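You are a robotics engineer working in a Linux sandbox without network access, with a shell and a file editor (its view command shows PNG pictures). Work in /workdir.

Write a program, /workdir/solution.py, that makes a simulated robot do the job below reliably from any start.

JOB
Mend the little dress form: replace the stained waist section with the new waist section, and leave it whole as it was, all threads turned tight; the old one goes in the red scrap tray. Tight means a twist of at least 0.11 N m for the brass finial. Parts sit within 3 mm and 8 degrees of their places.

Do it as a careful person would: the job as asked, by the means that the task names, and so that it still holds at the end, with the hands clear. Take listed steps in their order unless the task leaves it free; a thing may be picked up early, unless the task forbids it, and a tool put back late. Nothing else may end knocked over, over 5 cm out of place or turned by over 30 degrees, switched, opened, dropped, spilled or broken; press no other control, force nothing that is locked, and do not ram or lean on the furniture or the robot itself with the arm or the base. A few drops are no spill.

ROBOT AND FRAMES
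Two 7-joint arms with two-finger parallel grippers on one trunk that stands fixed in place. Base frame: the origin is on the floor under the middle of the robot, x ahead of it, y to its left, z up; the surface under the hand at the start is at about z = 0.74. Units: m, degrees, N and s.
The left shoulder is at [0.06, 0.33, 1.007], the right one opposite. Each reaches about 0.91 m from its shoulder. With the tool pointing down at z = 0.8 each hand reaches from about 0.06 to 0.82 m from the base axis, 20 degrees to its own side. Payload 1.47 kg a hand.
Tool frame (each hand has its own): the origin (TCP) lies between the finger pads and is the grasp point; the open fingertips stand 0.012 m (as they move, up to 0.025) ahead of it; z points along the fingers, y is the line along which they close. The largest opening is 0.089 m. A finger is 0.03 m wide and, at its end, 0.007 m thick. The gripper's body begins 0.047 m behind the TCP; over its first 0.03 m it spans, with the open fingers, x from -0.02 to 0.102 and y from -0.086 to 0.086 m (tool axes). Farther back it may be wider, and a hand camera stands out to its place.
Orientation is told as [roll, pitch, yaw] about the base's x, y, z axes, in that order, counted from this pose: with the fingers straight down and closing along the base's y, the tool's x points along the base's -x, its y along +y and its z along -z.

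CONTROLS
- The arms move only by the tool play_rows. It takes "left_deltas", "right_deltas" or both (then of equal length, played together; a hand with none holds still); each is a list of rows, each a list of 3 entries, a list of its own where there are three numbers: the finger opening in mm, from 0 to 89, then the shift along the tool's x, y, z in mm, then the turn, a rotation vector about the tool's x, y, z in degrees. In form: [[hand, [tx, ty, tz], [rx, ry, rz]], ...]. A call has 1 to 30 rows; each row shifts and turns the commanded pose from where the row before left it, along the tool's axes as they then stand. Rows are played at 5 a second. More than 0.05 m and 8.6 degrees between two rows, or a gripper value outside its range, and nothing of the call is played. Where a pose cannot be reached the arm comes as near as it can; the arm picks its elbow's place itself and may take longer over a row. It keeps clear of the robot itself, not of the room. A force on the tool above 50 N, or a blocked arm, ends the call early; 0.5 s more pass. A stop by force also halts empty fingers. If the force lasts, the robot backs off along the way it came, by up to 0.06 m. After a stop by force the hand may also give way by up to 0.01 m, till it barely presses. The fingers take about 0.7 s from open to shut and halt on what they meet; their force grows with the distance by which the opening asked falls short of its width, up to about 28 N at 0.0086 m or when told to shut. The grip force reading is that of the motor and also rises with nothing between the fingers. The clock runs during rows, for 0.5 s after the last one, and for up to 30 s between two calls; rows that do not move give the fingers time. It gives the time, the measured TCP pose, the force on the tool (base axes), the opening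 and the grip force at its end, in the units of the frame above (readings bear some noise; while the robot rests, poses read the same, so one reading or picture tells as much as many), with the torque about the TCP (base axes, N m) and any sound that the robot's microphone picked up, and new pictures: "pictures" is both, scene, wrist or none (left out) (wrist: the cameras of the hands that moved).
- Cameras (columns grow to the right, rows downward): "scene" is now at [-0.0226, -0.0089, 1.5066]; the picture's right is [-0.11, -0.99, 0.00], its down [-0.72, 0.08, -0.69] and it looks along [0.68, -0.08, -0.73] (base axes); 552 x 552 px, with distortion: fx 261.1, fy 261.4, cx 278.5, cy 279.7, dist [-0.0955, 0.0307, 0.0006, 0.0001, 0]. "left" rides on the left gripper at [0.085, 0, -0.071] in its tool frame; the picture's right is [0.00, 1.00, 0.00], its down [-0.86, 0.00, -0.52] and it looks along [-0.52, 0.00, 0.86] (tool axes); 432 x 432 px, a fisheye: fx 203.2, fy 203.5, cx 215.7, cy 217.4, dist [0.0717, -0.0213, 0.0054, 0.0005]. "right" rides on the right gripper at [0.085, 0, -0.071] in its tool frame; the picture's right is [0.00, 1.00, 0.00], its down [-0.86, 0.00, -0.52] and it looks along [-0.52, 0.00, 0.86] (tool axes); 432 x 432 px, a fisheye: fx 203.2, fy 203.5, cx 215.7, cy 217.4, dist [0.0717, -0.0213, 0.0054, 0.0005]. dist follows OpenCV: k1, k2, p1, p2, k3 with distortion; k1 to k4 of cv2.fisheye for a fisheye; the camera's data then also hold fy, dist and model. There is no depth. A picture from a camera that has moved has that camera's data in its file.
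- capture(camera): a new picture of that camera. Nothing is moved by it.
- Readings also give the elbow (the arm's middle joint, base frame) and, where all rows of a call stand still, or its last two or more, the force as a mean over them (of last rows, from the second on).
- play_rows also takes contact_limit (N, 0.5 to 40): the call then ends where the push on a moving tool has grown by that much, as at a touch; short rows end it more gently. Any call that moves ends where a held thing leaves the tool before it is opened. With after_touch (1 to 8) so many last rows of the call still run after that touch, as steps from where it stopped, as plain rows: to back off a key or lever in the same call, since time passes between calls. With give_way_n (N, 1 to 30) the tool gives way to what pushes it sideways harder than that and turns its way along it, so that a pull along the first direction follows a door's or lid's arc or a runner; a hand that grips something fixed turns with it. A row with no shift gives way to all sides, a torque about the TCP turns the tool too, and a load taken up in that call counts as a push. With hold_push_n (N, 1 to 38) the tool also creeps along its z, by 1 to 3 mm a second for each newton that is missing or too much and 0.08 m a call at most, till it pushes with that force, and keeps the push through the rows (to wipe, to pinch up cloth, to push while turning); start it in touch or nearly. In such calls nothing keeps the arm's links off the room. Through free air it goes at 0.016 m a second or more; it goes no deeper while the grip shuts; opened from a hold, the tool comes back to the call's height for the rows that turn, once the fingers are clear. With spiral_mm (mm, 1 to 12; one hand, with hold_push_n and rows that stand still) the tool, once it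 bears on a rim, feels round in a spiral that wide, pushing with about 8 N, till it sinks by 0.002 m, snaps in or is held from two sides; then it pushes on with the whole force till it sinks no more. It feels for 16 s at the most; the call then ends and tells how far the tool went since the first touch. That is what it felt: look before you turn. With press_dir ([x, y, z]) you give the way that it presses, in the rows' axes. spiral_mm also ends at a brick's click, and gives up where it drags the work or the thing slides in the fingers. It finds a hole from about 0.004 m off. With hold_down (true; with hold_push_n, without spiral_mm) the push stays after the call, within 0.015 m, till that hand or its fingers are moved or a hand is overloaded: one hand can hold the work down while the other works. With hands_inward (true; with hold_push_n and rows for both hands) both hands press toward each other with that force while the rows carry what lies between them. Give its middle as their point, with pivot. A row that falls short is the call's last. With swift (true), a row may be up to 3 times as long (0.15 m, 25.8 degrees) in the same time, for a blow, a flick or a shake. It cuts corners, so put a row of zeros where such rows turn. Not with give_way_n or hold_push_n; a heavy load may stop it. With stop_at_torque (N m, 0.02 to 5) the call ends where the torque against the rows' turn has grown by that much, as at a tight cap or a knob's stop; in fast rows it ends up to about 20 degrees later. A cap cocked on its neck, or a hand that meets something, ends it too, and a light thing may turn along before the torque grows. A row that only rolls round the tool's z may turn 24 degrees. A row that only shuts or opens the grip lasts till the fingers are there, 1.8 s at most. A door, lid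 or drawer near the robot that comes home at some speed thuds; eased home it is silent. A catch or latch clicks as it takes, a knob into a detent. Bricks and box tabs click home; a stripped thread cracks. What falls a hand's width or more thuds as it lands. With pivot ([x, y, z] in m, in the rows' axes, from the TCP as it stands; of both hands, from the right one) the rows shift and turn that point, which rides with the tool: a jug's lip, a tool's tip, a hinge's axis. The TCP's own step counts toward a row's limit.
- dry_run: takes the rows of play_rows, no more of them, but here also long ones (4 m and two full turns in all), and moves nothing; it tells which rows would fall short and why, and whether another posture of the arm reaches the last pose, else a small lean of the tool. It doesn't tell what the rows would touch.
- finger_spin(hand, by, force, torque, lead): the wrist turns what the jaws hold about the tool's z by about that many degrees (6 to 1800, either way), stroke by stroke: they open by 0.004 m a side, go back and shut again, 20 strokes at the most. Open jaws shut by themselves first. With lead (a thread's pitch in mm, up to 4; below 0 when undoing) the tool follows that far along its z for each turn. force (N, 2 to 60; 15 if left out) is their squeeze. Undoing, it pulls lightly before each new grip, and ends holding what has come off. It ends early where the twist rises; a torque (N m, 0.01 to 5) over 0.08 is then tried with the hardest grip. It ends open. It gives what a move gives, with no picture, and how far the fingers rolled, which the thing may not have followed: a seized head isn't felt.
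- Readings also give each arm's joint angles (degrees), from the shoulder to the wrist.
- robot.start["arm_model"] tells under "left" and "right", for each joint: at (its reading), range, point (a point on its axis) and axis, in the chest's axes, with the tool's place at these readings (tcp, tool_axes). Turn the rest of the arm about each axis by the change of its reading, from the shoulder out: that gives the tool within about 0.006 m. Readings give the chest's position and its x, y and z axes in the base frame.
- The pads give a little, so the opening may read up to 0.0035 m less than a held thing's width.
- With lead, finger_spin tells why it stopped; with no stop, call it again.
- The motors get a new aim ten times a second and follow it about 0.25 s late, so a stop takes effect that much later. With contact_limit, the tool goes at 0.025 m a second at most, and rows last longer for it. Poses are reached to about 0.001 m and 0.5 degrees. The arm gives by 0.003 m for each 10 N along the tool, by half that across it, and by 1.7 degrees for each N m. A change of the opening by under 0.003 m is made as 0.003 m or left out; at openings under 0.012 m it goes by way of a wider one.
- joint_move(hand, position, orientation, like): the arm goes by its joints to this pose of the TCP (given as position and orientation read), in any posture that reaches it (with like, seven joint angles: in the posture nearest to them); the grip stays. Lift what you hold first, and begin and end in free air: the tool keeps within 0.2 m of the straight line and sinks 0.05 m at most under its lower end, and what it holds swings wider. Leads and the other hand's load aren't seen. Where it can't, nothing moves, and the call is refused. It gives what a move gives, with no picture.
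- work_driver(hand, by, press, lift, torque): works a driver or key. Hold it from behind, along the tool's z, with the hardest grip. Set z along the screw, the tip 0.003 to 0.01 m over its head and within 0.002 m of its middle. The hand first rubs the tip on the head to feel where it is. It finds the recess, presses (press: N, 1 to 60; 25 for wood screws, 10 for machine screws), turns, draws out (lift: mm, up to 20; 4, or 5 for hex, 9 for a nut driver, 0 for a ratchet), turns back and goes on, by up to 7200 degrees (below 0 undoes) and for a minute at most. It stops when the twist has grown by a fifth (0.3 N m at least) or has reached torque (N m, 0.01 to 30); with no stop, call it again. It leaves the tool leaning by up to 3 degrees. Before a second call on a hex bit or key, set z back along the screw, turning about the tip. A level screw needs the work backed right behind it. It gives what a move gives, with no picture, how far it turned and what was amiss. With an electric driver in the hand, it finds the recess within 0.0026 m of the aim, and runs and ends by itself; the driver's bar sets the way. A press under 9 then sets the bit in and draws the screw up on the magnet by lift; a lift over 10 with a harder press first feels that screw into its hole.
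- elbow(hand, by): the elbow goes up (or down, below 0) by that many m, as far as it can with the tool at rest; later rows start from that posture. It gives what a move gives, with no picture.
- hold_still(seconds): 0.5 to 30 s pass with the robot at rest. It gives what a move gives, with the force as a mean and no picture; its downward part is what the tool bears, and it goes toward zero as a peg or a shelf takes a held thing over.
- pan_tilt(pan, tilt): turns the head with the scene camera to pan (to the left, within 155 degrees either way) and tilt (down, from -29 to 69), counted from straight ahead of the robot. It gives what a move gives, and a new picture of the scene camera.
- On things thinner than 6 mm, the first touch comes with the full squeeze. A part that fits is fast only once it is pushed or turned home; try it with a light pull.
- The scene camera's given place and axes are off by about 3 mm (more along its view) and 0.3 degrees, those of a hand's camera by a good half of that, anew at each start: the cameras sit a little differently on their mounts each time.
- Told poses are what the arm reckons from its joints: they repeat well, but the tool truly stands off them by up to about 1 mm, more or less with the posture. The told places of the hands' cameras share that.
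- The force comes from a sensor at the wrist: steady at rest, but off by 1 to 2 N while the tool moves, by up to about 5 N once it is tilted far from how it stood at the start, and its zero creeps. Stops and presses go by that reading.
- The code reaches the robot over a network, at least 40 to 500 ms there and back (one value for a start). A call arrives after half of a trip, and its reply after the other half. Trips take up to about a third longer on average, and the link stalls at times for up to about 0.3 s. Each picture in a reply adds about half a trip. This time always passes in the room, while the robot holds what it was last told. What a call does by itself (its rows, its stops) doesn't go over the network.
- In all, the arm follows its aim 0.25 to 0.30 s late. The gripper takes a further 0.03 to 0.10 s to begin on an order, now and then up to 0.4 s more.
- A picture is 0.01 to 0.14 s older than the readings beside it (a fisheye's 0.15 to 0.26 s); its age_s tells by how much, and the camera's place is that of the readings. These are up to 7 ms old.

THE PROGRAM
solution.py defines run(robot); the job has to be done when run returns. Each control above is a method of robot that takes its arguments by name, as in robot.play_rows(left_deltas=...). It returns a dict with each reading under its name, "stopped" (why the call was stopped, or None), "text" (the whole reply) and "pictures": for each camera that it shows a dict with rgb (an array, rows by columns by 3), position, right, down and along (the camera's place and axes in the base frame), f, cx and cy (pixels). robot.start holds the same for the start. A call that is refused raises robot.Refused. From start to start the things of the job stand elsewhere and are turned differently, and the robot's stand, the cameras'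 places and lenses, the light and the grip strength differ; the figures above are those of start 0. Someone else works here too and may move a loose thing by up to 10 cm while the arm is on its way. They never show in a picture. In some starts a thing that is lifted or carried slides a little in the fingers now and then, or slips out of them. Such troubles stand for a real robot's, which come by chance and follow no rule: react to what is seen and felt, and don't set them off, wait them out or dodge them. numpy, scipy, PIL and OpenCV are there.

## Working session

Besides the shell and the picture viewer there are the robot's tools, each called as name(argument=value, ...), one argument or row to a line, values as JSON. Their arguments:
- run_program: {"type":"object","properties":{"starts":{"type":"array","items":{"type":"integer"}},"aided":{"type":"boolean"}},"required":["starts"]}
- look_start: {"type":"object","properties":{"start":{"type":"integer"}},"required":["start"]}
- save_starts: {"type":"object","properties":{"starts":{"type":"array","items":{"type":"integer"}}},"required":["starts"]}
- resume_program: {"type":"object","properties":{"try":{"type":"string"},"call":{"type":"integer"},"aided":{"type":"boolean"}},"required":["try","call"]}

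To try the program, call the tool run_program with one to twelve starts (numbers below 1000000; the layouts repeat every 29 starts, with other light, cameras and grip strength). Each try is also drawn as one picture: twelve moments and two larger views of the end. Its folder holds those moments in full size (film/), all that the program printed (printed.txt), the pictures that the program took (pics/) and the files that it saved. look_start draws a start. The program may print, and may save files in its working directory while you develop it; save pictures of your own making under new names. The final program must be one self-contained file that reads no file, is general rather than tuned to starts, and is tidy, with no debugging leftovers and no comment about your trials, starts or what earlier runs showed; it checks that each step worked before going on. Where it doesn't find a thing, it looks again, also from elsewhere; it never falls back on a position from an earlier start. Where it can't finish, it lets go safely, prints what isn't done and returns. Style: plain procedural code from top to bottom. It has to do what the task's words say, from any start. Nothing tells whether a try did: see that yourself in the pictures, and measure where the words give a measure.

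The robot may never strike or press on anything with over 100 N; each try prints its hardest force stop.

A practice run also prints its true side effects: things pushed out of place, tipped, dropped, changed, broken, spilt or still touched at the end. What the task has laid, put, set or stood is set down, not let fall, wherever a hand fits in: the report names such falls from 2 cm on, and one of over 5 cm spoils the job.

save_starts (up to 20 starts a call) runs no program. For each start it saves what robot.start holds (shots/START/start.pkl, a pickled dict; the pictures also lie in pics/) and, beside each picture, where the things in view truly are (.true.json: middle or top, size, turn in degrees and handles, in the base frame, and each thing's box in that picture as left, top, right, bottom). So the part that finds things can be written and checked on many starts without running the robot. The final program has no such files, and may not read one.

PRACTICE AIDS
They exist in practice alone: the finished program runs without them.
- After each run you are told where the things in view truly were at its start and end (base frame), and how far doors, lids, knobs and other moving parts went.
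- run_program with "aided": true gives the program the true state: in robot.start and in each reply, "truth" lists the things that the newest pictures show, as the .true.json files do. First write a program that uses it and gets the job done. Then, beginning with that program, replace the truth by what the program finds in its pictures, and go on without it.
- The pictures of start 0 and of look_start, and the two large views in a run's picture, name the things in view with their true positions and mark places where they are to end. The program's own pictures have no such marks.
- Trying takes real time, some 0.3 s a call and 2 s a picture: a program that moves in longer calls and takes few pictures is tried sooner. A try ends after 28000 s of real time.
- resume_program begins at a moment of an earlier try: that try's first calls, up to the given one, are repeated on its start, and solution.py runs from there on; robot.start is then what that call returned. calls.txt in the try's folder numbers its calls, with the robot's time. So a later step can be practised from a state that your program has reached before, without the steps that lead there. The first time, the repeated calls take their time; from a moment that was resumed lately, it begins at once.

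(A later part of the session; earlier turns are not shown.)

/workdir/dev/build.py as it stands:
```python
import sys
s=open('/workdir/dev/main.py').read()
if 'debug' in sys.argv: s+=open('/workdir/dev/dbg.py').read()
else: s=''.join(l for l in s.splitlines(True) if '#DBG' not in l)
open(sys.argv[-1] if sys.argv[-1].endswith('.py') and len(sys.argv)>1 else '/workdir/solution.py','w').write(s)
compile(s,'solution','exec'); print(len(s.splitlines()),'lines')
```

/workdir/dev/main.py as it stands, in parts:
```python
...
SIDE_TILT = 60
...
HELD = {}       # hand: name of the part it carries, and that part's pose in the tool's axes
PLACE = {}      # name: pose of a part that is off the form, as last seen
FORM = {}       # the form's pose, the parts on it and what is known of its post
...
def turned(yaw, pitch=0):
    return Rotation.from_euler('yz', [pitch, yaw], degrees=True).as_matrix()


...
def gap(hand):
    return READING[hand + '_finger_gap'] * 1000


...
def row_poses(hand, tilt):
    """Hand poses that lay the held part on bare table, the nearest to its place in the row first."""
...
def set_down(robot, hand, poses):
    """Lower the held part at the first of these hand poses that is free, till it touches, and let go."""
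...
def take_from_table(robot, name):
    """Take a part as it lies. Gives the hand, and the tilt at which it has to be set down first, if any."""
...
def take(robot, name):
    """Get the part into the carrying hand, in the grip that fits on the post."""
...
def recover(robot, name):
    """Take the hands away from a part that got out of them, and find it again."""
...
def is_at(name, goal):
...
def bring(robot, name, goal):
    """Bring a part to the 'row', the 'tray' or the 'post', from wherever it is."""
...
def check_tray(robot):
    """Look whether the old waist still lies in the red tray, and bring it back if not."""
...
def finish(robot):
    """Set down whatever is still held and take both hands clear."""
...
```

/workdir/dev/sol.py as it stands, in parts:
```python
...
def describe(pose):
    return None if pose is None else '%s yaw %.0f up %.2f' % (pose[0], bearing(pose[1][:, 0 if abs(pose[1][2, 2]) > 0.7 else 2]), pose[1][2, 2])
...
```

run_program(
  starts=[4034,4036,4038,4039,4040,4041,4042,4043,4044,4045,4046,4047],
)

```text
start 4034: the program ran to its end; ended at 823 s after 493 calls; force stops 0; side effects: none; picture: runs/087_start4034/film.png
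truly, at the start (base frame, m): dress form foot middle [0.5, 0.088, 0.86], turned -73.0 degrees; seat section middle [0.502, 0.089, 0.806], turned -73.0 degrees; hip section middle [0.502, 0.089, 0.828], turned -73.0 degrees; new waist section middle [0.623, 0.264, 0.755], turned -86.0 degrees; rib section middle [0.497, 0.088, 0.872], turned -73.0 degrees; bust section middle [0.495, 0.087, 0.894], turned -73.0 degrees; chest section middle [0.496, 0.087, 0.916], turned -73.0 degrees; shoulder section middle [0.501, 0.088, 0.938], turned -73.0 degrees; neck block middle [0.5, 0.088, 0.959], turned -73.0 degrees; brass finial middle [0.5, 0.088, 0.986], turned -73.0 degrees; stained waist section middle [0.5, 0.088, 0.85], turned -73.0 degrees; red scrap tray top [0.524, -0.093, 0.744], turned -106.0 degrees; red scrap tray middle [0.524, -0.093, 0.752], turned -106.0 degrees
truly, at the end (base frame, m): dress form foot middle [0.5, 0.089, 0.86], turned -73.0 degrees; seat section middle [0.502, 0.089, 0.806], turned -74.0 degrees; hip section middle [0.502, 0.089, 0.828], turned -74.0 degrees; new waist section middle [0.5, 0.089, 0.85], turned -74.0 degrees; rib section middle [0.497, 0.088, 0.872], turned -73.0 degrees; bust section middle [0.495, 0.088, 0.894], turned -74.0 degrees; chest section middle [0.496, 0.088, 0.916], turned -74.0 degrees; shoulder section middle [0.5, 0.088, 0.938], turned -73.0 degrees; neck block middle [0.499, 0.088, 0.959], turned -73.0 degrees; brass finial middle [0.5, 0.089, 0.986], turned -63.0 degrees; stained waist section middle [0.522, -0.09, 0.755], turned -15.0 degrees; red scrap tray top [0.524, -0.093, 0.744], turned -106.0 degrees
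The dress form is mended; its finial bore a twist of 0.18 N m.

start 4036: the program ran to its end; ended at 772 s after 498 calls; force stops 0; side effects: none; picture: runs/087_start4036/film.png
truly, at the start (base frame, m): dress form foot middle [0.519, 0.14, 0.86], turned -101.0 degrees; seat section middle [0.522, 0.14, 0.806], turned -101.0 degrees; hip section middle [0.522, 0.14, 0.828], turned -101.0 degrees; new waist section middle [0.581, 0.3, 0.755], turned -91.0 degrees; rib section middle [0.517, 0.14, 0.872], turned -101.0 degrees; bust section middle [0.515, 0.141, 0.894], turned -101.0 degrees; chest section middle [0.516, 0.141, 0.916], turned -101.0 degrees; shoulder section middle [0.52, 0.14, 0.938], turned -101.0 degrees; neck block middle [0.519, 0.14, 0.959], turned -101.0 degrees; brass finial middle [0.519, 0.14, 0.986], turned -101.0 degrees; stained waist section middle [0.52, 0.14, 0.85], turned -101.0 degrees; red scrap tray top [0.618, -0.043, 0.744], turned -76.0 degrees
truly, at the end (base frame, m): dress form foot middle [0.521, 0.14, 0.86], turned -102.0 degrees; seat section middle [0.523, 0.14, 0.806], turned -102.0 degrees; hip section middle [0.523, 0.14, 0.828], turned -102.0 degrees; new waist section middle [0.521, 0.14, 0.85], turned -102.0 degrees; rib section middle [0.518, 0.141, 0.872], turned -100.0 degrees; bust section middle [0.516, 0.141, 0.894], turned -101.0 degrees; chest section middle [0.517, 0.141, 0.916], turned -101.0 degrees; shoulder section middle [0.521, 0.14, 0.938], turned -101.0 degrees; neck block middle [0.521, 0.14, 0.959], turned -100.0 degrees; brass finial middle [0.521, 0.14, 0.986], turned -91.0 degrees; stained waist section middle [0.614, -0.045, 0.755], turned -124.0 degrees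; red scrap tray top [0.619, -0.042, 0.744], turned -76.0 degrees
The dress form is mended; its finial bore a twist of 0.22 N m.

start 4038: the program ran to its end; ended at 867 s after 489 calls; force stops 0; side effects: none; picture: runs/087_start4038/film.png
truly, at the start (base frame, m): dress form foot middle [0.664, 0.09, 0.86], turned -104.0 degrees; seat section middle [0.666, 0.089, 0.806], turned -105.0 degrees; hip section middle [0.666, 0.089, 0.828], turned -105.0 degrees; new waist section middle [0.53, 0.262, 0.755], turned -84.0 degrees; rib section middle [0.661, 0.091, 0.872], turned -105.0 degrees; bust section middle [0.659, 0.091, 0.894], turned -105.0 degrees; chest section middle [0.66, 0.091, 0.916], turned -105.0 degrees; shoulder section middle [0.664, 0.09, 0.938], turned -105.0 degrees; neck block middle [0.664, 0.09, 0.959], turned -105.0 degrees; brass finial middle [0.664, 0.09, 0.986], turned -104.0 degrees; stained waist section middle [0.664, 0.09, 0.85], turned -105.0 degrees; red scrap tray top [0.572, -0.099, 0.744], turned -75.0 degrees; red scrap tray middle [0.572, -0.099, 0.752], turned -75.0 degrees
truly, at the end (base frame, m): dress form foot middle [0.664, 0.09, 0.86], turned -105.0 degrees; seat section middle [0.666, 0.089, 0.806], turned -104.0 degrees; hip section middle [0.666, 0.089, 0.828], turned -104.0 degrees; new waist section middle [0.664, 0.089, 0.85], turned -104.0 degrees; rib section middle [0.661, 0.09, 0.872], turned -104.0 degrees; bust section middle [0.659, 0.091, 0.894], turned -104.0 degrees; chest section middle [0.66, 0.091, 0.916], turned -104.0 degrees; shoulder section middle [0.664, 0.09, 0.938], turned -104.0 degrees; neck block middle [0.664, 0.09, 0.959], turned -102.0 degrees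; brass finial middle [0.664, 0.09, 0.986], turned -88.0 degrees; stained waist section middle [0.567, -0.099, 0.755], turned -124.0 degrees; red scrap tray top [0.572, -0.099, 0.744], turned -75.0 degrees
The dress form is mended; its finial bore a twist of 0.25 N m.

start 4039: the program ran to its end; ended at 808 s after 514 calls; force stops 0; side effects: none; picture: runs/087_start4039/film.png
truly, at the start (base frame, m): dress form foot middle [0.513, 0.011, 0.86], turned -75.0 degrees; seat section middle [0.515, 0.011, 0.806], turned -75.0 degrees; hip section middle [0.515, 0.011, 0.828], turned -75.0 degrees; new waist section middle [0.574, 0.205, 0.755], turned -102.0 degrees; rib section middle [0.511, 0.01, 0.872], turned -75.0 degrees; bust section middle [0.509, 0.009, 0.894], turned -75.0 degrees; chest section middle [0.51, 0.01, 0.916], turned -75.0 degrees; shoulder section middle [0.514, 0.011, 0.938], turned -75.0 degrees; neck block middle [0.513, 0.011, 0.959], turned -75.0 degrees; brass finial middle [0.513, 0.011, 0.986], turned -75.0 degrees; stained waist section middle [0.513, 0.011, 0.85], turned -75.0 degrees; red scrap tray top [0.501, -0.17, 0.744], turned -94.0 degrees; red scrap tray middle [0.501, -0.17, 0.752], turned -94.0 degrees
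truly, at the end (base frame, m): dress form foot middle [0.514, 0.011, 0.86], turned -75.0 degrees; seat section middle [0.516, 0.011, 0.806], turned -75.0 degrees; hip section middle [0.515, 0.011, 0.828], turned -75.0 degrees; new waist section middle [0.514, 0.011, 0.85], turned -75.0 degrees; rib section middle [0.511, 0.011, 0.872], turned -75.0 degrees; bust section middle [0.509, 0.01, 0.894], turned -76.0 degrees; chest section middle [0.51, 0.01, 0.916], turned -76.0 degrees; shoulder section middle [0.514, 0.011, 0.938], turned -76.0 degrees; neck block middle [0.514, 0.011, 0.959], turned -73.0 degrees; brass finial middle [0.514, 0.011, 0.986], turned -73.0 degrees; stained waist section middle [0.503, -0.168, 0.755], turned -31.0 degrees; red scrap tray top [0.501, -0.17, 0.744], turned -94.0 degrees
The dress form is mended; its finial bore a twist of 0.20 N m.

start 4040: the program ran to its end; ended at 983 s after 500 calls; force stops 0; side effects: none; picture: runs/087_start4040/film.png
truly, at the start (base frame, m): dress form foot middle [0.654, 0.174, 0.86], turned -74.0 degrees; seat section middle [0.656, 0.175, 0.806], turned -74.0 degrees; hip section middle [0.656, 0.175, 0.828], turned -74.0 degrees; new waist section middle [0.65, 0.346, 0.755], turned -100.0 degrees; rib section middle [0.651, 0.173, 0.872], turned -74.0 degrees; bust section middle [0.649, 0.173, 0.894], turned -74.0 degrees; chest section middle [0.65, 0.173, 0.916], turned -74.0 degrees; shoulder section middle [0.654, 0.174, 0.938], turned -74.0 degrees; neck block middle [0.654, 0.174, 0.959], turned -74.0 degrees; brass finial middle [0.654, 0.174, 0.986], turned -74.0 degrees; stained waist section middle [0.654, 0.174, 0.85], turned -74.0 degrees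; red scrap tray top [0.648, 0.003, 0.744], turned -93.0 degrees; red scrap tray middle [0.648, 0.003, 0.752], turned -93.0 degrees
truly, at the end (base frame, m): dress form foot middle [0.652, 0.178, 0.86], turned -74.0 degrees; seat section middle [0.654, 0.178, 0.806], turned -75.0 degrees; hip section middle [0.654, 0.178, 0.828], turned -75.0 degrees; new waist section middle [0.652, 0.178, 0.85], turned -75.0 degrees; rib section middle [0.65, 0.177, 0.872], turned -74.0 degrees; bust section middle [0.648, 0.177, 0.894], turned -73.0 degrees; chest section middle [0.648, 0.177, 0.916], turned -74.0 degrees; shoulder section middle [0.653, 0.178, 0.938], turned -74.0 degrees; neck block middle [0.652, 0.178, 0.959], turned -73.0 degrees; brass finial middle [0.652, 0.178, 0.986], turned -70.0 degrees; stained waist section middle [0.648, 0.005, 0.755], turned -31.0 degrees; red scrap tray top [0.648, 0.003, 0.744], turned -93.0 degrees
667 SHORT (([0.6452, 0.1811, 1
The dress form is mended; its finial bore a twist of 0.27 N m.

start 4041: the program ran to its end; ended at 828 s after 498 calls; force stops 0; side effects: none; picture: runs/087_start4041/film.png
truly, at the start (base frame, m): dress form foot middle [0.584, 0.136, 0.86], turned -94.0 degrees; seat section middle [0.587, 0.136, 0.806], turned -94.0 degrees; hip section middle [0.586, 0.136, 0.828], turned -94.0 degrees; new waist section middle [0.633, 0.311, 0.755], turned -100.0 degrees; rib section middle [0.581, 0.136, 0.872], turned -94.0 degrees; bust section middle [0.579, 0.136, 0.894], turned -94.0 degrees; chest section middle [0.58, 0.136, 0.916], turned -94.0 degrees; shoulder section middle [0.585, 0.136, 0.938], turned -94.0 degrees; neck block middle [0.584, 0.136, 0.959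], turned -94.0 degrees; brass finial middle [0.584, 0.136, 0.986], turned -94.0 degrees; stained waist section middle [0.584, 0.136, 0.85], turned -94.0 degrees; red scrap tray top [0.624, -0.056, 0.744], turned -88.0 degrees
truly, at the end (base frame, m): dress form foot middle [0.584, 0.135, 0.86], turned -94.0 degrees; seat section middle [0.586, 0.135, 0.806], turned -94.0 degrees; hip section middle [0.586, 0.135, 0.828], turned -94.0 degrees; new waist section middle [0.584, 0.136, 0.85], turned -94.0 degrees; rib section middle [0.581, 0.136, 0.872], turned -93.0 degrees; bust section middle [0.579, 0.136, 0.894], turned -93.0 degrees; chest section middle [0.58, 0.135, 0.916], turned -93.0 degrees; shoulder section middle [0.585, 0.135, 0.938], turned -93.0 degrees; neck block middle [0.584, 0.136, 0.959], turned -93.0 degrees; brass finial middle [0.584, 0.135, 0.986], turned -88.0 degrees; stained waist section middle [0.616, -0.059, 0.755], turned -109.0 degrees; red scrap tray top [0.624, -0.056, 0.744], turned -88.0 degrees
The dress form is mended; its finial bore a twist of 0.32 N m.

start 4042: the program ran to its end; ended at 1266 s after 635 calls; force stops 0; side effects: none; picture: runs/087_start4042/film.png
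truly, at the start (base frame, m): dress form foot middle [0.665, -0.023, 0.86], turned -74.0 degrees; seat section middle [0.668, -0.022, 0.806], turned -74.0 degrees; hip section middle [0.667, -0.022, 0.828], turned -74.0 degrees; new waist section middle [0.58, 0.143, 0.755], turned -86.0 degrees; rib section middle [0.663, -0.024, 0.872], turned -74.0 degrees; bust section middle [0.661, -0.024, 0.894], turned -74.0 degrees; chest section middle [0.662, -0.024, 0.916], turned -74.0 degrees; shoulder section middle [0.666, -0.023, 0.938], turned -74.0 degrees; neck block middle [0.665, -0.023, 0.959], turned -74.0 degrees; brass finial middle [0.665, -0.023, 0.986], turned -74.0 degrees; stained waist section middle [0.666, -0.023, 0.85], turned -74.0 degrees; red scrap tray top [0.486, -0.202, 0.744], turned -109.0 degrees
truly, at the end (base frame, m): dress form foot middle [0.665, -0.021, 0.86], turned -73.0 degrees; seat section middle [0.667, -0.021, 0.806], turned -73.0 degrees; hip section middle [0.667, -0.021, 0.828], turned -73.0 degrees; new waist section middle [0.665, -0.021, 0.85], turned -74.0 degrees; rib section middle [0.662, -0.022, 0.872], turned -72.0 degrees; bust section middle [0.66, -0.023, 0.894], turned -73.0 degrees; chest section middle [0.661, -0.023, 0.916], turned -73.0 degrees; shoulder section middle [0.665, -0.021, 0.938], turned -74.0 degrees; neck block middle [0.665, -0.022, 0.959], turned -74.0 degrees; brass finial middle [0.665, -0.021, 0.986], turned -41.0 degrees; stained waist section middle [0.489, -0.201, 0.755], turned -45.0 degrees; red scrap tray top [0.486, -0.203, 0.744], turned -109.0 degrees
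The dress form is mended; its finial bore a twist of 0.22 N m.

start 4043: the program ran to its end; ended at 849 s after 491 calls; force stops 0; side effects: none; picture: runs/087_start4043/film.png
truly, at the start (base frame, m): dress form foot middle [0.646, 0.121, 0.86], turned -52.0 degrees; seat section middle [0.648, 0.123, 0.806], turned -53.0 degrees; hip section middle [0.648, 0.123, 0.828], turned -53.0 degrees; new waist section middle [0.539, 0.312, 0.755], turned -84.0 degrees; rib section middle [0.644, 0.12, 0.872], turned -53.0 degrees; bust section middle [0.642, 0.119, 0.894], turned -53.0 degrees; chest section middle [0.643, 0.119, 0.916], turned -53.0 degrees; shoulder section middle [0.646, 0.122, 0.938], turned -53.0 degrees; neck block middle [0.646, 0.121, 0.959], turned -53.0 degrees; brass finial middle [0.646, 0.121, 0.986], turned -52.0 degrees; stained waist section middle [0.646, 0.122, 0.85], turned -53.0 degrees; red scrap tray top [0.571, -0.056, 0.744], turned -90.0 degrees
truly, at the end (base frame, m): dress form foot middle [0.646, 0.121, 0.86], turned -53.0 degrees; seat section middle [0.648, 0.123, 0.806], turned -53.0 degrees; hip section middle [0.648, 0.123, 0.828], turned -53.0 degrees; new waist section middle [0.646, 0.121, 0.85], turned -53.0 degrees; rib section middle [0.644, 0.12, 0.872], turned -54.0 degrees; bust section middle [0.642, 0.119, 0.894], turned -53.0 degrees; chest section middle [0.643, 0.119, 0.916], turned -52.0 degrees; shoulder section middle [0.647, 0.122, 0.938], turned -52.0 degrees; neck block middle [0.646, 0.121, 0.959], turned -51.0 degrees; brass finial middle [0.646, 0.121, 0.986], turned -46.0 degrees; stained waist section middle [0.57, -0.054, 0.755], turned -31.0 degrees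; red scrap tray top [0.571, -0.057, 0.744], turned -90.0 degrees
The dress form is mended; its finial bore a twist of 0.26 N m.

start 4044: the program ran to its end; ended at 835 s after 488 calls; force stops 0; side effects: none; picture: runs/087_start4044/film.png
truly, at the start (base frame, m): dress form foot middle [0.499, 0.154, 0.86], turned -87.0 degrees; seat section middle [0.502, 0.154, 0.806], turned -87.0 degrees; hip section middle [0.502, 0.154, 0.828], turned -87.0 degrees; new waist section middle [0.538, 0.352, 0.755], turned -106.0 degrees; rib section middle [0.497, 0.153, 0.872], turned -87.0 degrees; bust section middle [0.495, 0.153, 0.894], turned -87.0 degrees; chest section middle [0.496, 0.153, 0.916], turned -87.0 degrees; shoulder section middle [0.5, 0.153, 0.938], turned -87.0 degrees; neck block middle [0.499, 0.153, 0.959], turned -87.0 degrees; brass finial middle [0.499, 0.154, 0.986], turned -87.0 degrees; stained waist section middle [0.5, 0.154, 0.85], turned -87.0 degrees; red scrap tray top [0.534, -0.012, 0.744], turned -89.0 degrees
truly, at the end (base frame, m): dress form foot middle [0.499, 0.155, 0.86], turned -84.0 degrees; seat section middle [0.501, 0.155, 0.806], turned -84.0 degrees; hip section middle [0.501, 0.155, 0.828], turned -84.0 degrees; new waist section middle [0.499, 0.155, 0.85], turned -84.0 degrees; rib section middle [0.496, 0.155, 0.872], turned -84.0 degrees; bust section middle [0.494, 0.154, 0.894], turned -84.0 degrees; chest section middle [0.495, 0.155, 0.916], turned -84.0 degrees; shoulder section middle [0.499, 0.155, 0.938], turned -84.0 degrees; neck block middle [0.498, 0.155, 0.959], turned -85.0 degrees; brass finial middle [0.499, 0.155, 0.986], turned -78.0 degrees; stained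 waist section middle [0.536, -0.014, 0.755], turned -16.0 degrees; red scrap tray top [0.534, -0.013, 0.744], turned -89.0 degrees
The dress form is mended; its finial bore a twist of 0.28 N m.

start 4045: the program ran to its end; ended at 1066 s after 560 calls; force stops 0; side effects: none; picture: runs/087_start4045/film.png
truly, at the start (base frame, m): dress form foot middle [0.602, 0.111, 0.86], turned -68.0 degrees; seat section middle [0.604, 0.112, 0.806], turned -68.0 degrees; hip section middle [0.604, 0.112, 0.828], turned -68.0 degrees; new waist section middle [0.54, 0.283, 0.755], turned -83.0 degrees; rib section middle [0.599, 0.11, 0.872], turned -69.0 degrees; bust section middle [0.598, 0.109, 0.894], turned -69.0 degrees; chest section middle [0.599, 0.11, 0.916], turned -69.0 degrees; shoulder section middle [0.603, 0.111, 0.938], turned -69.0 degrees; neck block middle [0.602, 0.111, 0.959], turned -69.0 degrees; brass finial middle [0.602, 0.111, 0.986], turned -68.0 degrees; stained waist section middle [0.602, 0.111, 0.85], turned -69.0 degrees; red scrap tray top [0.55, -0.065, 0.744], turned -90.0 degrees; red scrap tray middle [0.55, -0.065, 0.752], turned -90.0 degrees
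truly, at the end (base frame, m): dress form foot middle [0.6, 0.113, 0.86], turned -64.0 degrees; seat section middle [0.602, 0.114, 0.806], turned -65.0 degrees; hip section middle [0.602, 0.114, 0.828], turned -65.0 degrees; new waist section middle [0.6, 0.113, 0.85], turned -64.0 degrees; rib section middle [0.598, 0.112, 0.872], turned -63.0 degrees; bust section middle [0.596, 0.111, 0.894], turned -63.0 degrees; chest section middle [0.597, 0.112, 0.916], turned -64.0 degrees; shoulder section middle [0.601, 0.114, 0.938], turned -64.0 degrees; neck block middle [0.601, 0.113, 0.959], turned -67.0 degrees; brass finial middle [0.6, 0.113, 0.986], turned 62.0 degrees; stained waist section middle [0.549, -0.065, 0.755], turned -32.0 degrees; red scrap tray top [0.55, -0.065, 0.744], turned -90.0 degrees
407 UNWIND l[ 0.5441 -0.059   
497 RECOVER rib [0.3687 0.0954
748 SLIP finial l[ 0.3938 -0.1
748 RECOVER finial [ 0.3938 -0
792 SLIP finial r[ 0.3709 -0.3
792 RECOVER finial [ 0.3709 -0
The dress form is mended; its finial bore a twist of 0.22 N m.

start 4046: the program ran to its end; ended at 1106 s after 655 calls; force stops 0; side effects: none; picture: runs/087_start4046/film.png
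truly, at the start (base frame, m): dress form foot middle [0.72, 0.172, 0.86], turned -112.0 degrees; seat section middle [0.722, 0.171, 0.806], turned -112.0 degrees; hip section middle [0.722, 0.171, 0.828], turned -112.0 degrees; new waist section middle [0.589, 0.337, 0.755], turned -90.0 degrees; rib section middle [0.717, 0.173, 0.872], turned -112.0 degrees; bust section middle [0.716, 0.174, 0.894], turned -112.0 degrees; chest section middle [0.717, 0.173, 0.916], turned -112.0 degrees; shoulder section middle [0.721, 0.172, 0.938], turned -112.0 degrees; neck block middle [0.72, 0.172, 0.959], turned -112.0 degrees; brass finial middle [0.72, 0.172, 0.986], turned -112.0 degrees; stained waist section middle [0.72, 0.172, 0.85], turned -112.0 degrees; red scrap tray top [0.525, 0.049, 0.744], turned -108.0 degrees; red scrap tray middle [0.525, 0.049, 0.752], turned -108.0 degrees
truly, at the end (base frame, m): dress form foot middle [0.721, 0.173, 0.86], turned -112.0 degrees; seat section middle [0.724, 0.173, 0.806], turned -112.0 degrees; hip section middle [0.724, 0.173, 0.828], turned -112.0 degrees; new waist section middle [0.721, 0.173, 0.85], turned -112.0 degrees; rib section middle [0.718, 0.174, 0.872], turned -111.0 degrees; bust section middle [0.717, 0.175, 0.894], turned -111.0 degrees; chest section middle [0.718, 0.175, 0.916], turned -111.0 degrees; shoulder section middle [0.722, 0.173, 0.938], turned -112.0 degrees; neck block middle [0.722, 0.173, 0.959], turned -111.0 degrees; brass finial middle [0.721, 0.173, 0.986], turned -83.0 degrees; stained waist section middle [0.518, 0.051, 0.755], turned -109.0 degrees; red scrap tray top [0.526, 0.05, 0.744], turned -108.0 degrees
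746 SLIP finial r[0.4728 0.254
746 RECOVER finial [0.4728 0.2
The dress form is mended; its finial bore a twist of 0.29 N m.

start 4047: the program ran to its end; ended at 824 s after 498 calls; force stops 0; side effects: none; picture: runs/087_start4047/film.png
truly, at the start (base frame, m): dress form foot middle [0.637, 0.109, 0.86], turned -89.0 degrees; seat section middle [0.64, 0.109, 0.806], turned -89.0 degrees; hip section middle [0.64, 0.109, 0.828], turned -89.0 degrees; new waist section middle [0.538, 0.271, 0.755], turned -86.0 degrees; rib section middle [0.635, 0.109, 0.872], turned -89.0 degrees; bust section middle [0.633, 0.109, 0.894], turned -89.0 degrees; chest section middle [0.634, 0.109, 0.916], turned -89.0 degrees; shoulder section middle [0.638, 0.109, 0.938], turned -89.0 degrees; neck block middle [0.637, 0.109, 0.959], turned -89.0 degrees; brass finial middle [0.637, 0.109, 0.986], turned -89.0 degrees; stained waist section middle [0.638, 0.109, 0.85], turned -89.0 degrees; red scrap tray top [0.549, -0.049, 0.744], turned -93.0 degrees; green spares tray middle [0.538, 0.271, 0.746], turned -86.0 degrees
truly, at the end (base frame, m): dress form foot middle [0.637, 0.108, 0.86], turned -91.0 degrees; seat section middle [0.64, 0.108, 0.806], turned -91.0 degrees; hip section middle [0.64, 0.108, 0.828], turned -91.0 degrees; new waist section middle [0.638, 0.108, 0.85], turned -91.0 degrees; rib section middle [0.635, 0.108, 0.872], turned -89.0 degrees; bust section middle [0.633, 0.108, 0.894], turned -89.0 degrees; chest section middle [0.634, 0.108, 0.916], turned -89.0 degrees; shoulder section middle [0.638, 0.108, 0.938], turned -89.0 degrees; neck block middle [0.638, 0.108, 0.959], turned -89.0 degrees; brass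 finial middle [0.637, 0.108, 0.986], turned -88.0 degrees; stained waist section middle [0.545, -0.045, 0.755], turned -109.0 degrees; red scrap tray top [0.55, -0.048, 0.744], turned -93.0 degrees
The dress form is mended; its finial bore a twist of 0.22 N m.
```

```bash
cd /workdir && grep -n -B6 -A8 'SHORT' runs/087_start4040/log.txt | cut -c1-220; echo; grep -n -B5 -A10 'RECOVER rib' runs/087_start4045/log.txt | cut -c1-200; echo; grep -A12 'old waist tray' runs/087_start4034/log.txt | cut -c1-160; sed -n 175,222p runs/086_start4034/calls.txt | paste - - - -
```

```text
144-634 form [0.6528 0.1746 0.795 ] -72.9 q0.72 
145-634 held chest moved [ 0.3 -0.1  0. ] lean 0.5 q0.71 
146-636 held chest moved [-0.3  0.1  0. ] lean 0.9 q0.71 
147-640 above chest  l[0.6466 0.182  1.0101] -73/60 F[-1.7, 1.4, -2.1] M[-0.26, -0.12, 0.09] g55.3
148-645 slide chest 8.1 l[0.6474 0.1818 0.939 ] -73/60 F[-1.5, 1.4, -2.4] M[-0.27, -0.11, 0.06] g55.3
149-663 SPIRAL chest 0.6 l[0.6437 0.1783 0.9315] -74/61 F[2.4, 4.6, 2.7] M[-0.17, -0.3, 0.07] g55.3
150:667 SHORT (([0.6452, 0.1811, 1.05  ]), (-73.50233372413916), (60.7029543761383)) l[0.6413 0.1738 1.0483] -74/60 F[-1.7, 1.3, -2.0] M[-0.27, -0.13, 0.1] g81.9
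151-671 form [0.6523 0.1754 0.795 ] -73.2 q0.80 
152-671 on post chest {0.905: (0.77), 0.967: (0.05), 0.981: (0.07)}
153-671 ---- shoulder post
154-676 take shoulder left (([ 0.37  , -0.2194,  0.7665]), (-90.05213041440649), 60) None
155-678 follow shoulder [ 0.3684 -0.2298  0.7405] yaw -90 up 1.00 q0.92 
156-682 follow shoulder [ 0.3688 -0.2294  0.7403] yaw -90 up 1.00 q0.80 
157-684 grip shoulder l[ 0.37   -0.2193  0.7668] -90/60 F[-2.0, 1.3, -0.9] M[-0.22, -0.06, 0.16] g45.1
158-690 form [0.6523 0.1751 0.795 ] -73.5 q0.77 

109-494 form [0.6026 0.109  0.795 ] -67.4 q0.81 
110-494 on post new waist {0.839: (0.7), 0.967: (0.04), 0.981: (0.09)}
111-494 ---- rib post
112-496 take rib left (([0.3696, 0.0952, 0.7665]), (-90.58140721113392), 60) None
113-497 follow rib [0.3109 0.0838 0.7395] yaw -88 up 1.00 q0.41 
114:497 RECOVER rib [0.3687 0.0954 0.8265]
115-507 search rib [('[0.3108 0.0857 0.7373] yaw -90 up 1.00', (0.94)), ('[ 0.3575 -0.1992  0.7402] yaw 112 up 1.00', (0.29)), ('[ 0.359  -0.0952  0.74  ] yaw 151 up 1.00', (0.29)), ('[0.3668 0.0094 0
116-512 inspect rib [0.3122 0.0855 0.7362] yaw -92 up 1.00 q0.78 0 
117-521 inspect rib [0.3126 0.0852 0.7384] yaw -91 up 1.00 q0.93 1 
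118-526 take rib left (([0.31  , 0.0952, 0.7649]), (-90.77089873146326), 60) None
119-527 follow rib [0.3116 0.0835 0.7391] yaw -91 up 1.00 q0.98 
120-531 follow rib [0.3113 0.0835 0.7388] yaw -91 up 1.00 q0.96 
121-533 grip rib l[0.3099 0.0942 0.765 ] -91/60 F[-0.6, -0.2, 1.1] M[0.1, -0.03, 0.07] g51.5
122-539 form [0.6025 0.1093 0.795 ] -66.6 q0.77 
123-539 held rib moved [0.8 0.1 0. ] lean 0.6 q0.73 
124-543 held rib moved [-0.3 -0.3  0. ] lean 0.9 q0.74 

314 ---- old waist tray
318 form [0.4983 0.0886 0.795 ] -72.7 q0.89 
322 top old waist [0.4983 0.0896 0.839 ] yaw -73 up 1.00 q0.56 
326 grip old waist l[0.4956 0.0984 0.8656] -73/60 F[0.3, 0.5, -0.1] M[-0.06, -0.05, -0.01] g46.8
336 held old waist moved [-0.2 -0.1  0. ] lean 1.3 q0.85 
336 form [0.4974 0.0887 0.795 ] -73.2 q0.78 
336 bias [0.9 0.9 0. ]
344 down old waist -1.3 l[ 0.5109 -0.0873  0.7693] -15/60 F[0.1, 0.7, 0.6] M[-0.05, -0.01, -0.12] g46.8
348 follow old waist [ 0.5203 -0.0901  0.7423] yaw -15 up 1.00 q0.87 
348 ---- new waist post
355 take new waist left (([0.6217, 0.2647, 0.7689]), (-85.77828786351705), 0) 0
356 follow new waist [0.6219 0.2651 0.7451] yaw -86 up 1.00 q0.91 
360 follow new waist [0.6222 0.265  0.745 ] yaw -87 up 1.00 q0.83 
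175 272.1 s play_rows	176 272.9 s play_rows	177 273.2 s dry_run	178 275.5 s play_rows
179 278.6 s play_rows	180 279.4 s play_rows	181 280.9 s play_rows	182 282.1 s play_rows
183 282.9 s play_rows	184 283.2 s dry_run	185 286.3 s play_rows	186 287.1 s play_rows
187 288.9 s play_rows	188 290.8 s play_rows	189 291.6 s play_rows	190 292.5 s play_rows
191 293.8 s play_rows	192 299.6 s play_rows	193 299.7 s dry_run	194 301.9 s play_rows
195 302.7 s play_rows	196 303.1 s dry_run	197 304.9 s play_rows	198 308.0 s play_rows
199 308.8 s play_rows	200 310.1 s play_rows	201 311.5 s play_rows	202 312.4 s play_rows
203 312.6 s dry_run	204 315.4 s play_rows	205 316.3 s play_rows	206 318.1 s play_rows
207 320.2 s play_rows	208 321.0 s play_rows	209 321.9 s play_rows	210 323.1 s play_rows
211 329.8 s play_rows	212 329.9 s dry_run	213 331.9 s play_rows	214 332.4 s play_rows
215 333.7 s play_rows	216 335.0 s play_rows	217 335.1 s dry_run	218 336.2 s play_rows
219 337.0 s play_rows	220 337.3 s dry_run	221 341.5 s play_rows	222 342.4 s play_rows
```

```bash
cd /workdir && cat > dev/y7.py <<'EOF'
def go(robot):
    HELD.clear()
    print('gap', gap('left'), FORM['parts'])
    recover(robot, 'old waist')
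    bring(robot, 'old waist', 'tray')
    print('first', is_at('old waist', 'tray'), describe(PLACE['old waist']))
    # lay it in the row the wrong way round, and have it found and brought again
    take(robot, 'old waist')
    set_down(robot, 'left', row_poses('left', SIDE_TILT))
    pose = PLACE['old waist']; PLACE['old waist'] = pose[0], turned(180) @ pose[1]
    hand, tilt = take_from_table(robot, 'old waist')
    set_down(robot, hand, row_poses(hand, tilt))
    recover(robot, 'old waist')
    bring(robot, 'old waist', 'tray')
    check_tray(robot)
    print('second', is_at('old waist', 'tray'), describe(PLACE['old waist']))
    finish(robot)
EOF
python3 dev/res.py dev/y7.py 087_start4034:336
```

```text
087_start4034 t 336.0 call ['217', '336.0', 's', 'play_rows']
```

resume_program(
  try="086_start4034",
  call=214,
)

```text
start 4034: the program ran to its end; ended at 607 s after 160 calls; force stops 0; side effects: none; picture: runs/088_start4034/film.png
truly, at the start (base frame, m): dress form foot middle [0.5, 0.088, 0.86], turned -73.0 degrees; seat section middle [0.502, 0.089, 0.806], turned -73.0 degrees; hip section middle [0.502, 0.089, 0.828], turned -73.0 degrees; new waist section middle [0.623, 0.264, 0.755], turned -86.0 degrees; rib section middle [0.497, 0.088, 0.872], turned -73.0 degrees; bust section middle [0.495, 0.087, 0.894], turned -73.0 degrees; chest section middle [0.496, 0.087, 0.916], turned -73.0 degrees; shoulder section middle [0.501, 0.088, 0.938], turned -73.0 degrees; neck block middle [0.5, 0.088, 0.959], turned -73.0 degrees; brass finial middle [0.5, 0.088, 0.986], turned -73.0 degrees; stained waist section middle [0.5, 0.088, 0.85], turned -73.0 degrees; red scrap tray top [0.524, -0.093, 0.744], turned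 -106.0 degrees; red scrap tray middle [0.524, -0.093, 0.752], turned -106.0 degrees
truly, at the end (base frame, m): dress form foot middle [0.5, 0.088, 0.86], turned -73.0 degrees; seat section middle [0.502, 0.088, 0.806], turned -73.0 degrees; hip section middle [0.502, 0.088, 0.828], turned -73.0 degrees; new waist section middle [0.623, 0.264, 0.755], turned -86.0 degrees; rib section middle [0.398, 0.162, 0.751], turned -87.0 degrees; bust section middle [0.348, -0.015, 0.751], turned -90.0 degrees; chest section middle [0.348, -0.121, 0.751], turned -90.0 degrees; shoulder section middle [0.348, -0.231, 0.751], turned -91.0 degrees; neck block middle [0.348, -0.316, 0.75], turned -104.0 degrees; brass finial middle [0.35, -0.384, 0.757], turned -63.0 degrees; stained waist section middle [0.523, -0.097, 0.755], turned 136.0 degrees; red scrap tray top [0.525, -0.094, 0.744], turned -106.0 degrees
gap 31.6 []
332 RECOVER old waist [0.3577 
first True [ 0.5236 -0.0936  0.744 ] yaw -29 up 1.00
420 RECOVER old waist [0.3478 
444 DRAG pinch old waist 86.63
462 RECOVER old waist [0.5722 
552 DRAG pinch old waist 86.39
second True [ 0.5225 -0.0952  0.744 ] yaw -43 up 1.00
```

```bash
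cd /workdir && cut -c1-260 runs/088_start4034/log.txt
```

```text
332 RECOVER old waist [0.3577 0.1836 1.0147]
337 form [0.4974 0.0884 0.795 ] -72.6 q0.91 
337 on post old waist {0.839: (-0.16), 0.967: (0.03), 0.981: (0.03)}
342 search old waist [('[0.3665 0.1733 0.7387] yaw -72 up 1.00', (0.78)), ('[ 0.3474 -0.1016  0.7414] yaw -58 up 1.00', (0.35)), ('[ 0.3491 -0.1658  0.7403] yaw -105 up 1.00', (0.28)), ('[0.5911 0.6897 0.7412] yaw -177 up 1.00', (0.21)), ('[0.3452 0.0231 0.739
346 inspect old waist [0.3675 0.1735 0.7397] yaw -71 up 1.00 q0.85 1 
346 ---- old waist tray
351 take old waist left (([0.3646, 0.1831, 0.7662]), (-71.35743013310153), 60) None
351 follow old waist [0.3659 0.1727 0.7393] yaw -70 up 1.00 q0.90 
355 follow old waist [0.3662 0.1733 0.7399] yaw -72 up 1.00 q0.86 
357 grip old waist l[0.3654 0.1837 0.7671] -72/60 F[-0.2, 0.5, 0.2] M[-0.03, -0.05, 0.02] g46.8
367 down old waist -2.0 l[ 0.5146 -0.0878  0.7692] -30/60 F[-0.4, 1.0, 0.5] M[-0.07, -0.04, -0.08] g46.8
371 follow old waist [ 0.5236 -0.0936  0.7427] yaw -29 up 1.00 q0.85 
372 take old waist left (([ 0.515 , -0.0885,  0.7705]), (-29.17180959746986), 60) None
373 follow old waist [ 0.5234 -0.0936  0.7424] yaw -29 up 1.00 q0.89 
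377 follow old waist [ 0.5234 -0.0934  0.7427] yaw -29 up 1.00 q0.88 
378 grip old waist l[ 0.5151 -0.0886  0.771 ] -29/60 F[0.1, 0.9, -0.1] M[-0.07, -0.02, -0.1] g46.8
388 down old waist 11.1 l[0.3476 0.1886 0.7782] -90/60 F[0.1, 0.2, 0.7] M[-0.07, -0.05, -0.03] g45.2
393 follow old waist [0.3476 0.1792 0.7399] yaw -94 up 1.00 q0.91 
396 take old waist left (([0.3473, 0.1792, 0.7659]), (-94.33404402110114), 0) 0
397 follow old waist [0.3474 0.1799 0.7406] yaw 88 up 1.00 q0.65 
401 follow old waist [0.3473 0.1807 0.7401] yaw 86 up 1.00 q0.57 
403 grip old waist l[0.3476 0.1793 0.7664] -95/0 F[-0.2, 0.6, 0.1] M[-0.09, -0.05, -0.01] g46.4
416 down old waist -0.1 l[0.3487 0.1802 0.7665] 88/-0 F[0.0, 0.5, 0.1] M[-0.08, -0.02, 0.0] g46.4
420 follow old waist [0.3477 0.1794 0.7407] yaw -90 up 1.00 q0.64 
420 RECOVER old waist [0.3478 0.1803 0.8268]
429 form [0.4977 0.0894 0.795 ] -72.3 q0.86 
429 on post old waist {0.839: (-0.15), 0.967: (0.03), 0.981: (0.04)}
434 search old waist [('[0.3978 0.0685 0.7445] yaw -103 up 0.95', (0.74)), ('[0.3488 0.1806 0.739 ] yaw -87 up 1.00', (0.74)), ('[ 0.3478 -0.0998  0.7411] yaw -60 up 1.00', (0.31)), ('[ 0.3521 -0.154   0.7393] yaw -91 up 1.00', (0.27)), ('[0.3437 0.0164 0.7402
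438 inspect old waist [0.4037 0.0719 0.7421] yaw -96 up 0.96 q0.56 1 
438 ---- old waist tray
444 DRAG pinch old waist 86.63060825907418 (([0.403 , 0.0735, 0.7682]), (-186.35418522152872), -20) [0.403  0.1635 0.7682] l[0.4037 0.0729 0.7679] -186/-20 F[-0.1, 0.7, 0.2] M[-0.1, -0.01, -0.05] g72.4
449 dragged l[0.4033 0.1627 0.768 ] -186/-20 F[-0.2, 1.0, 0.0] M[-0.14, -0.05, -0.06] g72.4
453 inspect old waist [0.4012 0.1629 0.7419] yaw -87 up 1.00 q0.39 1 
462 inspect old waist [0.3847 0.1692 0.7398] yaw -85 up 1.00 q0.38 1 
462 RECOVER old waist [0.5722 0.1105 1.0495]
468 form [0.498  0.0896 0.795 ] -72.3 q0.87 
468 on post old waist {0.839: (-0.14), 0.967: (0.03), 0.981: (0.03)}
474 search old waist [('[0.3495 0.1806 0.739 ] yaw -96 up 1.00', (0.77)), ('[0.4009 0.1642 0.7413] yaw -90 up 1.00', (0.56)), ('[ 0.9223 -0.3179  0.7407] yaw -14 up 1.00', (0.25)), ('[ 0.3464 -0.098   0.7403] yaw -54 up 1.00', (0.24)), ('[ 0.3402 -0.193   0.74
477 inspect old waist [0.4022 0.1627 0.7403] yaw -87 up 1.00 q0.43 1 
485 inspect old waist [0.3466 0.1808 0.7396] yaw -93 up 1.00 q0.69 1 
490 take old waist left (([0.3473, 0.1908, 0.7661]), (-92.68466602390711), 60) None
491 follow old waist [0.3486 0.1802 0.7383] yaw -92 up 1.00 q0.74 
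496 take old waist left (([0.3492, 0.1902, 0.7665]), (-92.08512312643344), 60) None
497 follow old waist [0.349  0.1803 0.7386] yaw -92 up 1.00 q0.74 
506 inspect rib [0.3492 0.0283 0.7402] yaw 4 up 1.00 q0.13 0 
515 inspect rib [0.3768 0.1497 0.7398] yaw 12 up 1.00 q0.26 0 
523 search rib [('[0.4005 0.1638 0.7374] yaw -85 up 1.00', (0.82)), ('[ 0.3498 -0.0922  0.7402] yaw 62 up 1.00', (0.23)), ('[0.3416 0.011  0.7399] yaw -39 up 1.00', (0.19)), ('[ 0.3508 -0.186   0.74  ] yaw -93 up 1.00', (0.14)), ('[ 0.3197 -0.0268  0.7402] yaw
528 inspect rib [0.4032 0.1632 0.7375] yaw -88 up 1.00 q0.75 0 
538 inspect rib [0.3955 0.164  0.7386] yaw -86 up 1.00 q0.77 1 
552 DRAG pinch old waist 86.39999999999586 (([0.3444, 0.1807, 0.7739]), (-1.9370763360992669), 25) [0.2808 0.2444 0.7739] l[0.3447 0.1804 0.7744] -2/25 F[0.0, 1.2, 0.3] M[-0.16, 0.0, -0.09] g64.0
557 dragged l[0.2805 0.2437 0.7747] -2/26 F[-0.1, 0.8, 0.0] M[-0.11, -0.03, -0.07] g64.0
567 inspect old waist [0.2861 0.2417 0.74  ] yaw -92 up 1.00 q0.68 1 
571 take old waist left (([0.2868, 0.2517, 0.7666]), (-92.26595321089451), 60) None
572 follow old waist [0.2855 0.2435 0.7391] yaw -92 up 1.00 q0.84 
576 follow old waist [0.2853 0.2437 0.7384] yaw -92 up 1.00 q0.79 
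578 grip old waist l[0.287  0.2509 0.7666] -92/60 F[0.3, 0.6, 0.0] M[-0.03, -0.02, -0.05] g46.8
589 down old waist -0.8 l[ 0.5175 -0.0909  0.7699] -45/60 F[-0.2, 0.9, 0.8] M[-0.05, -0.01, -0.07] g46.8
593 follow old waist [ 0.5225 -0.0952  0.7426] yaw -43 up 1.00 q0.86 
603 tray check [ 0.5223 -0.0983  0.7451] yaw -46 up 1.00 q0.61 
607 END
```

```bash
cd /workdir && cp dev/main.py dev/main_087.py && python3 dev/build.py debug
```

```text
1585 lines
```

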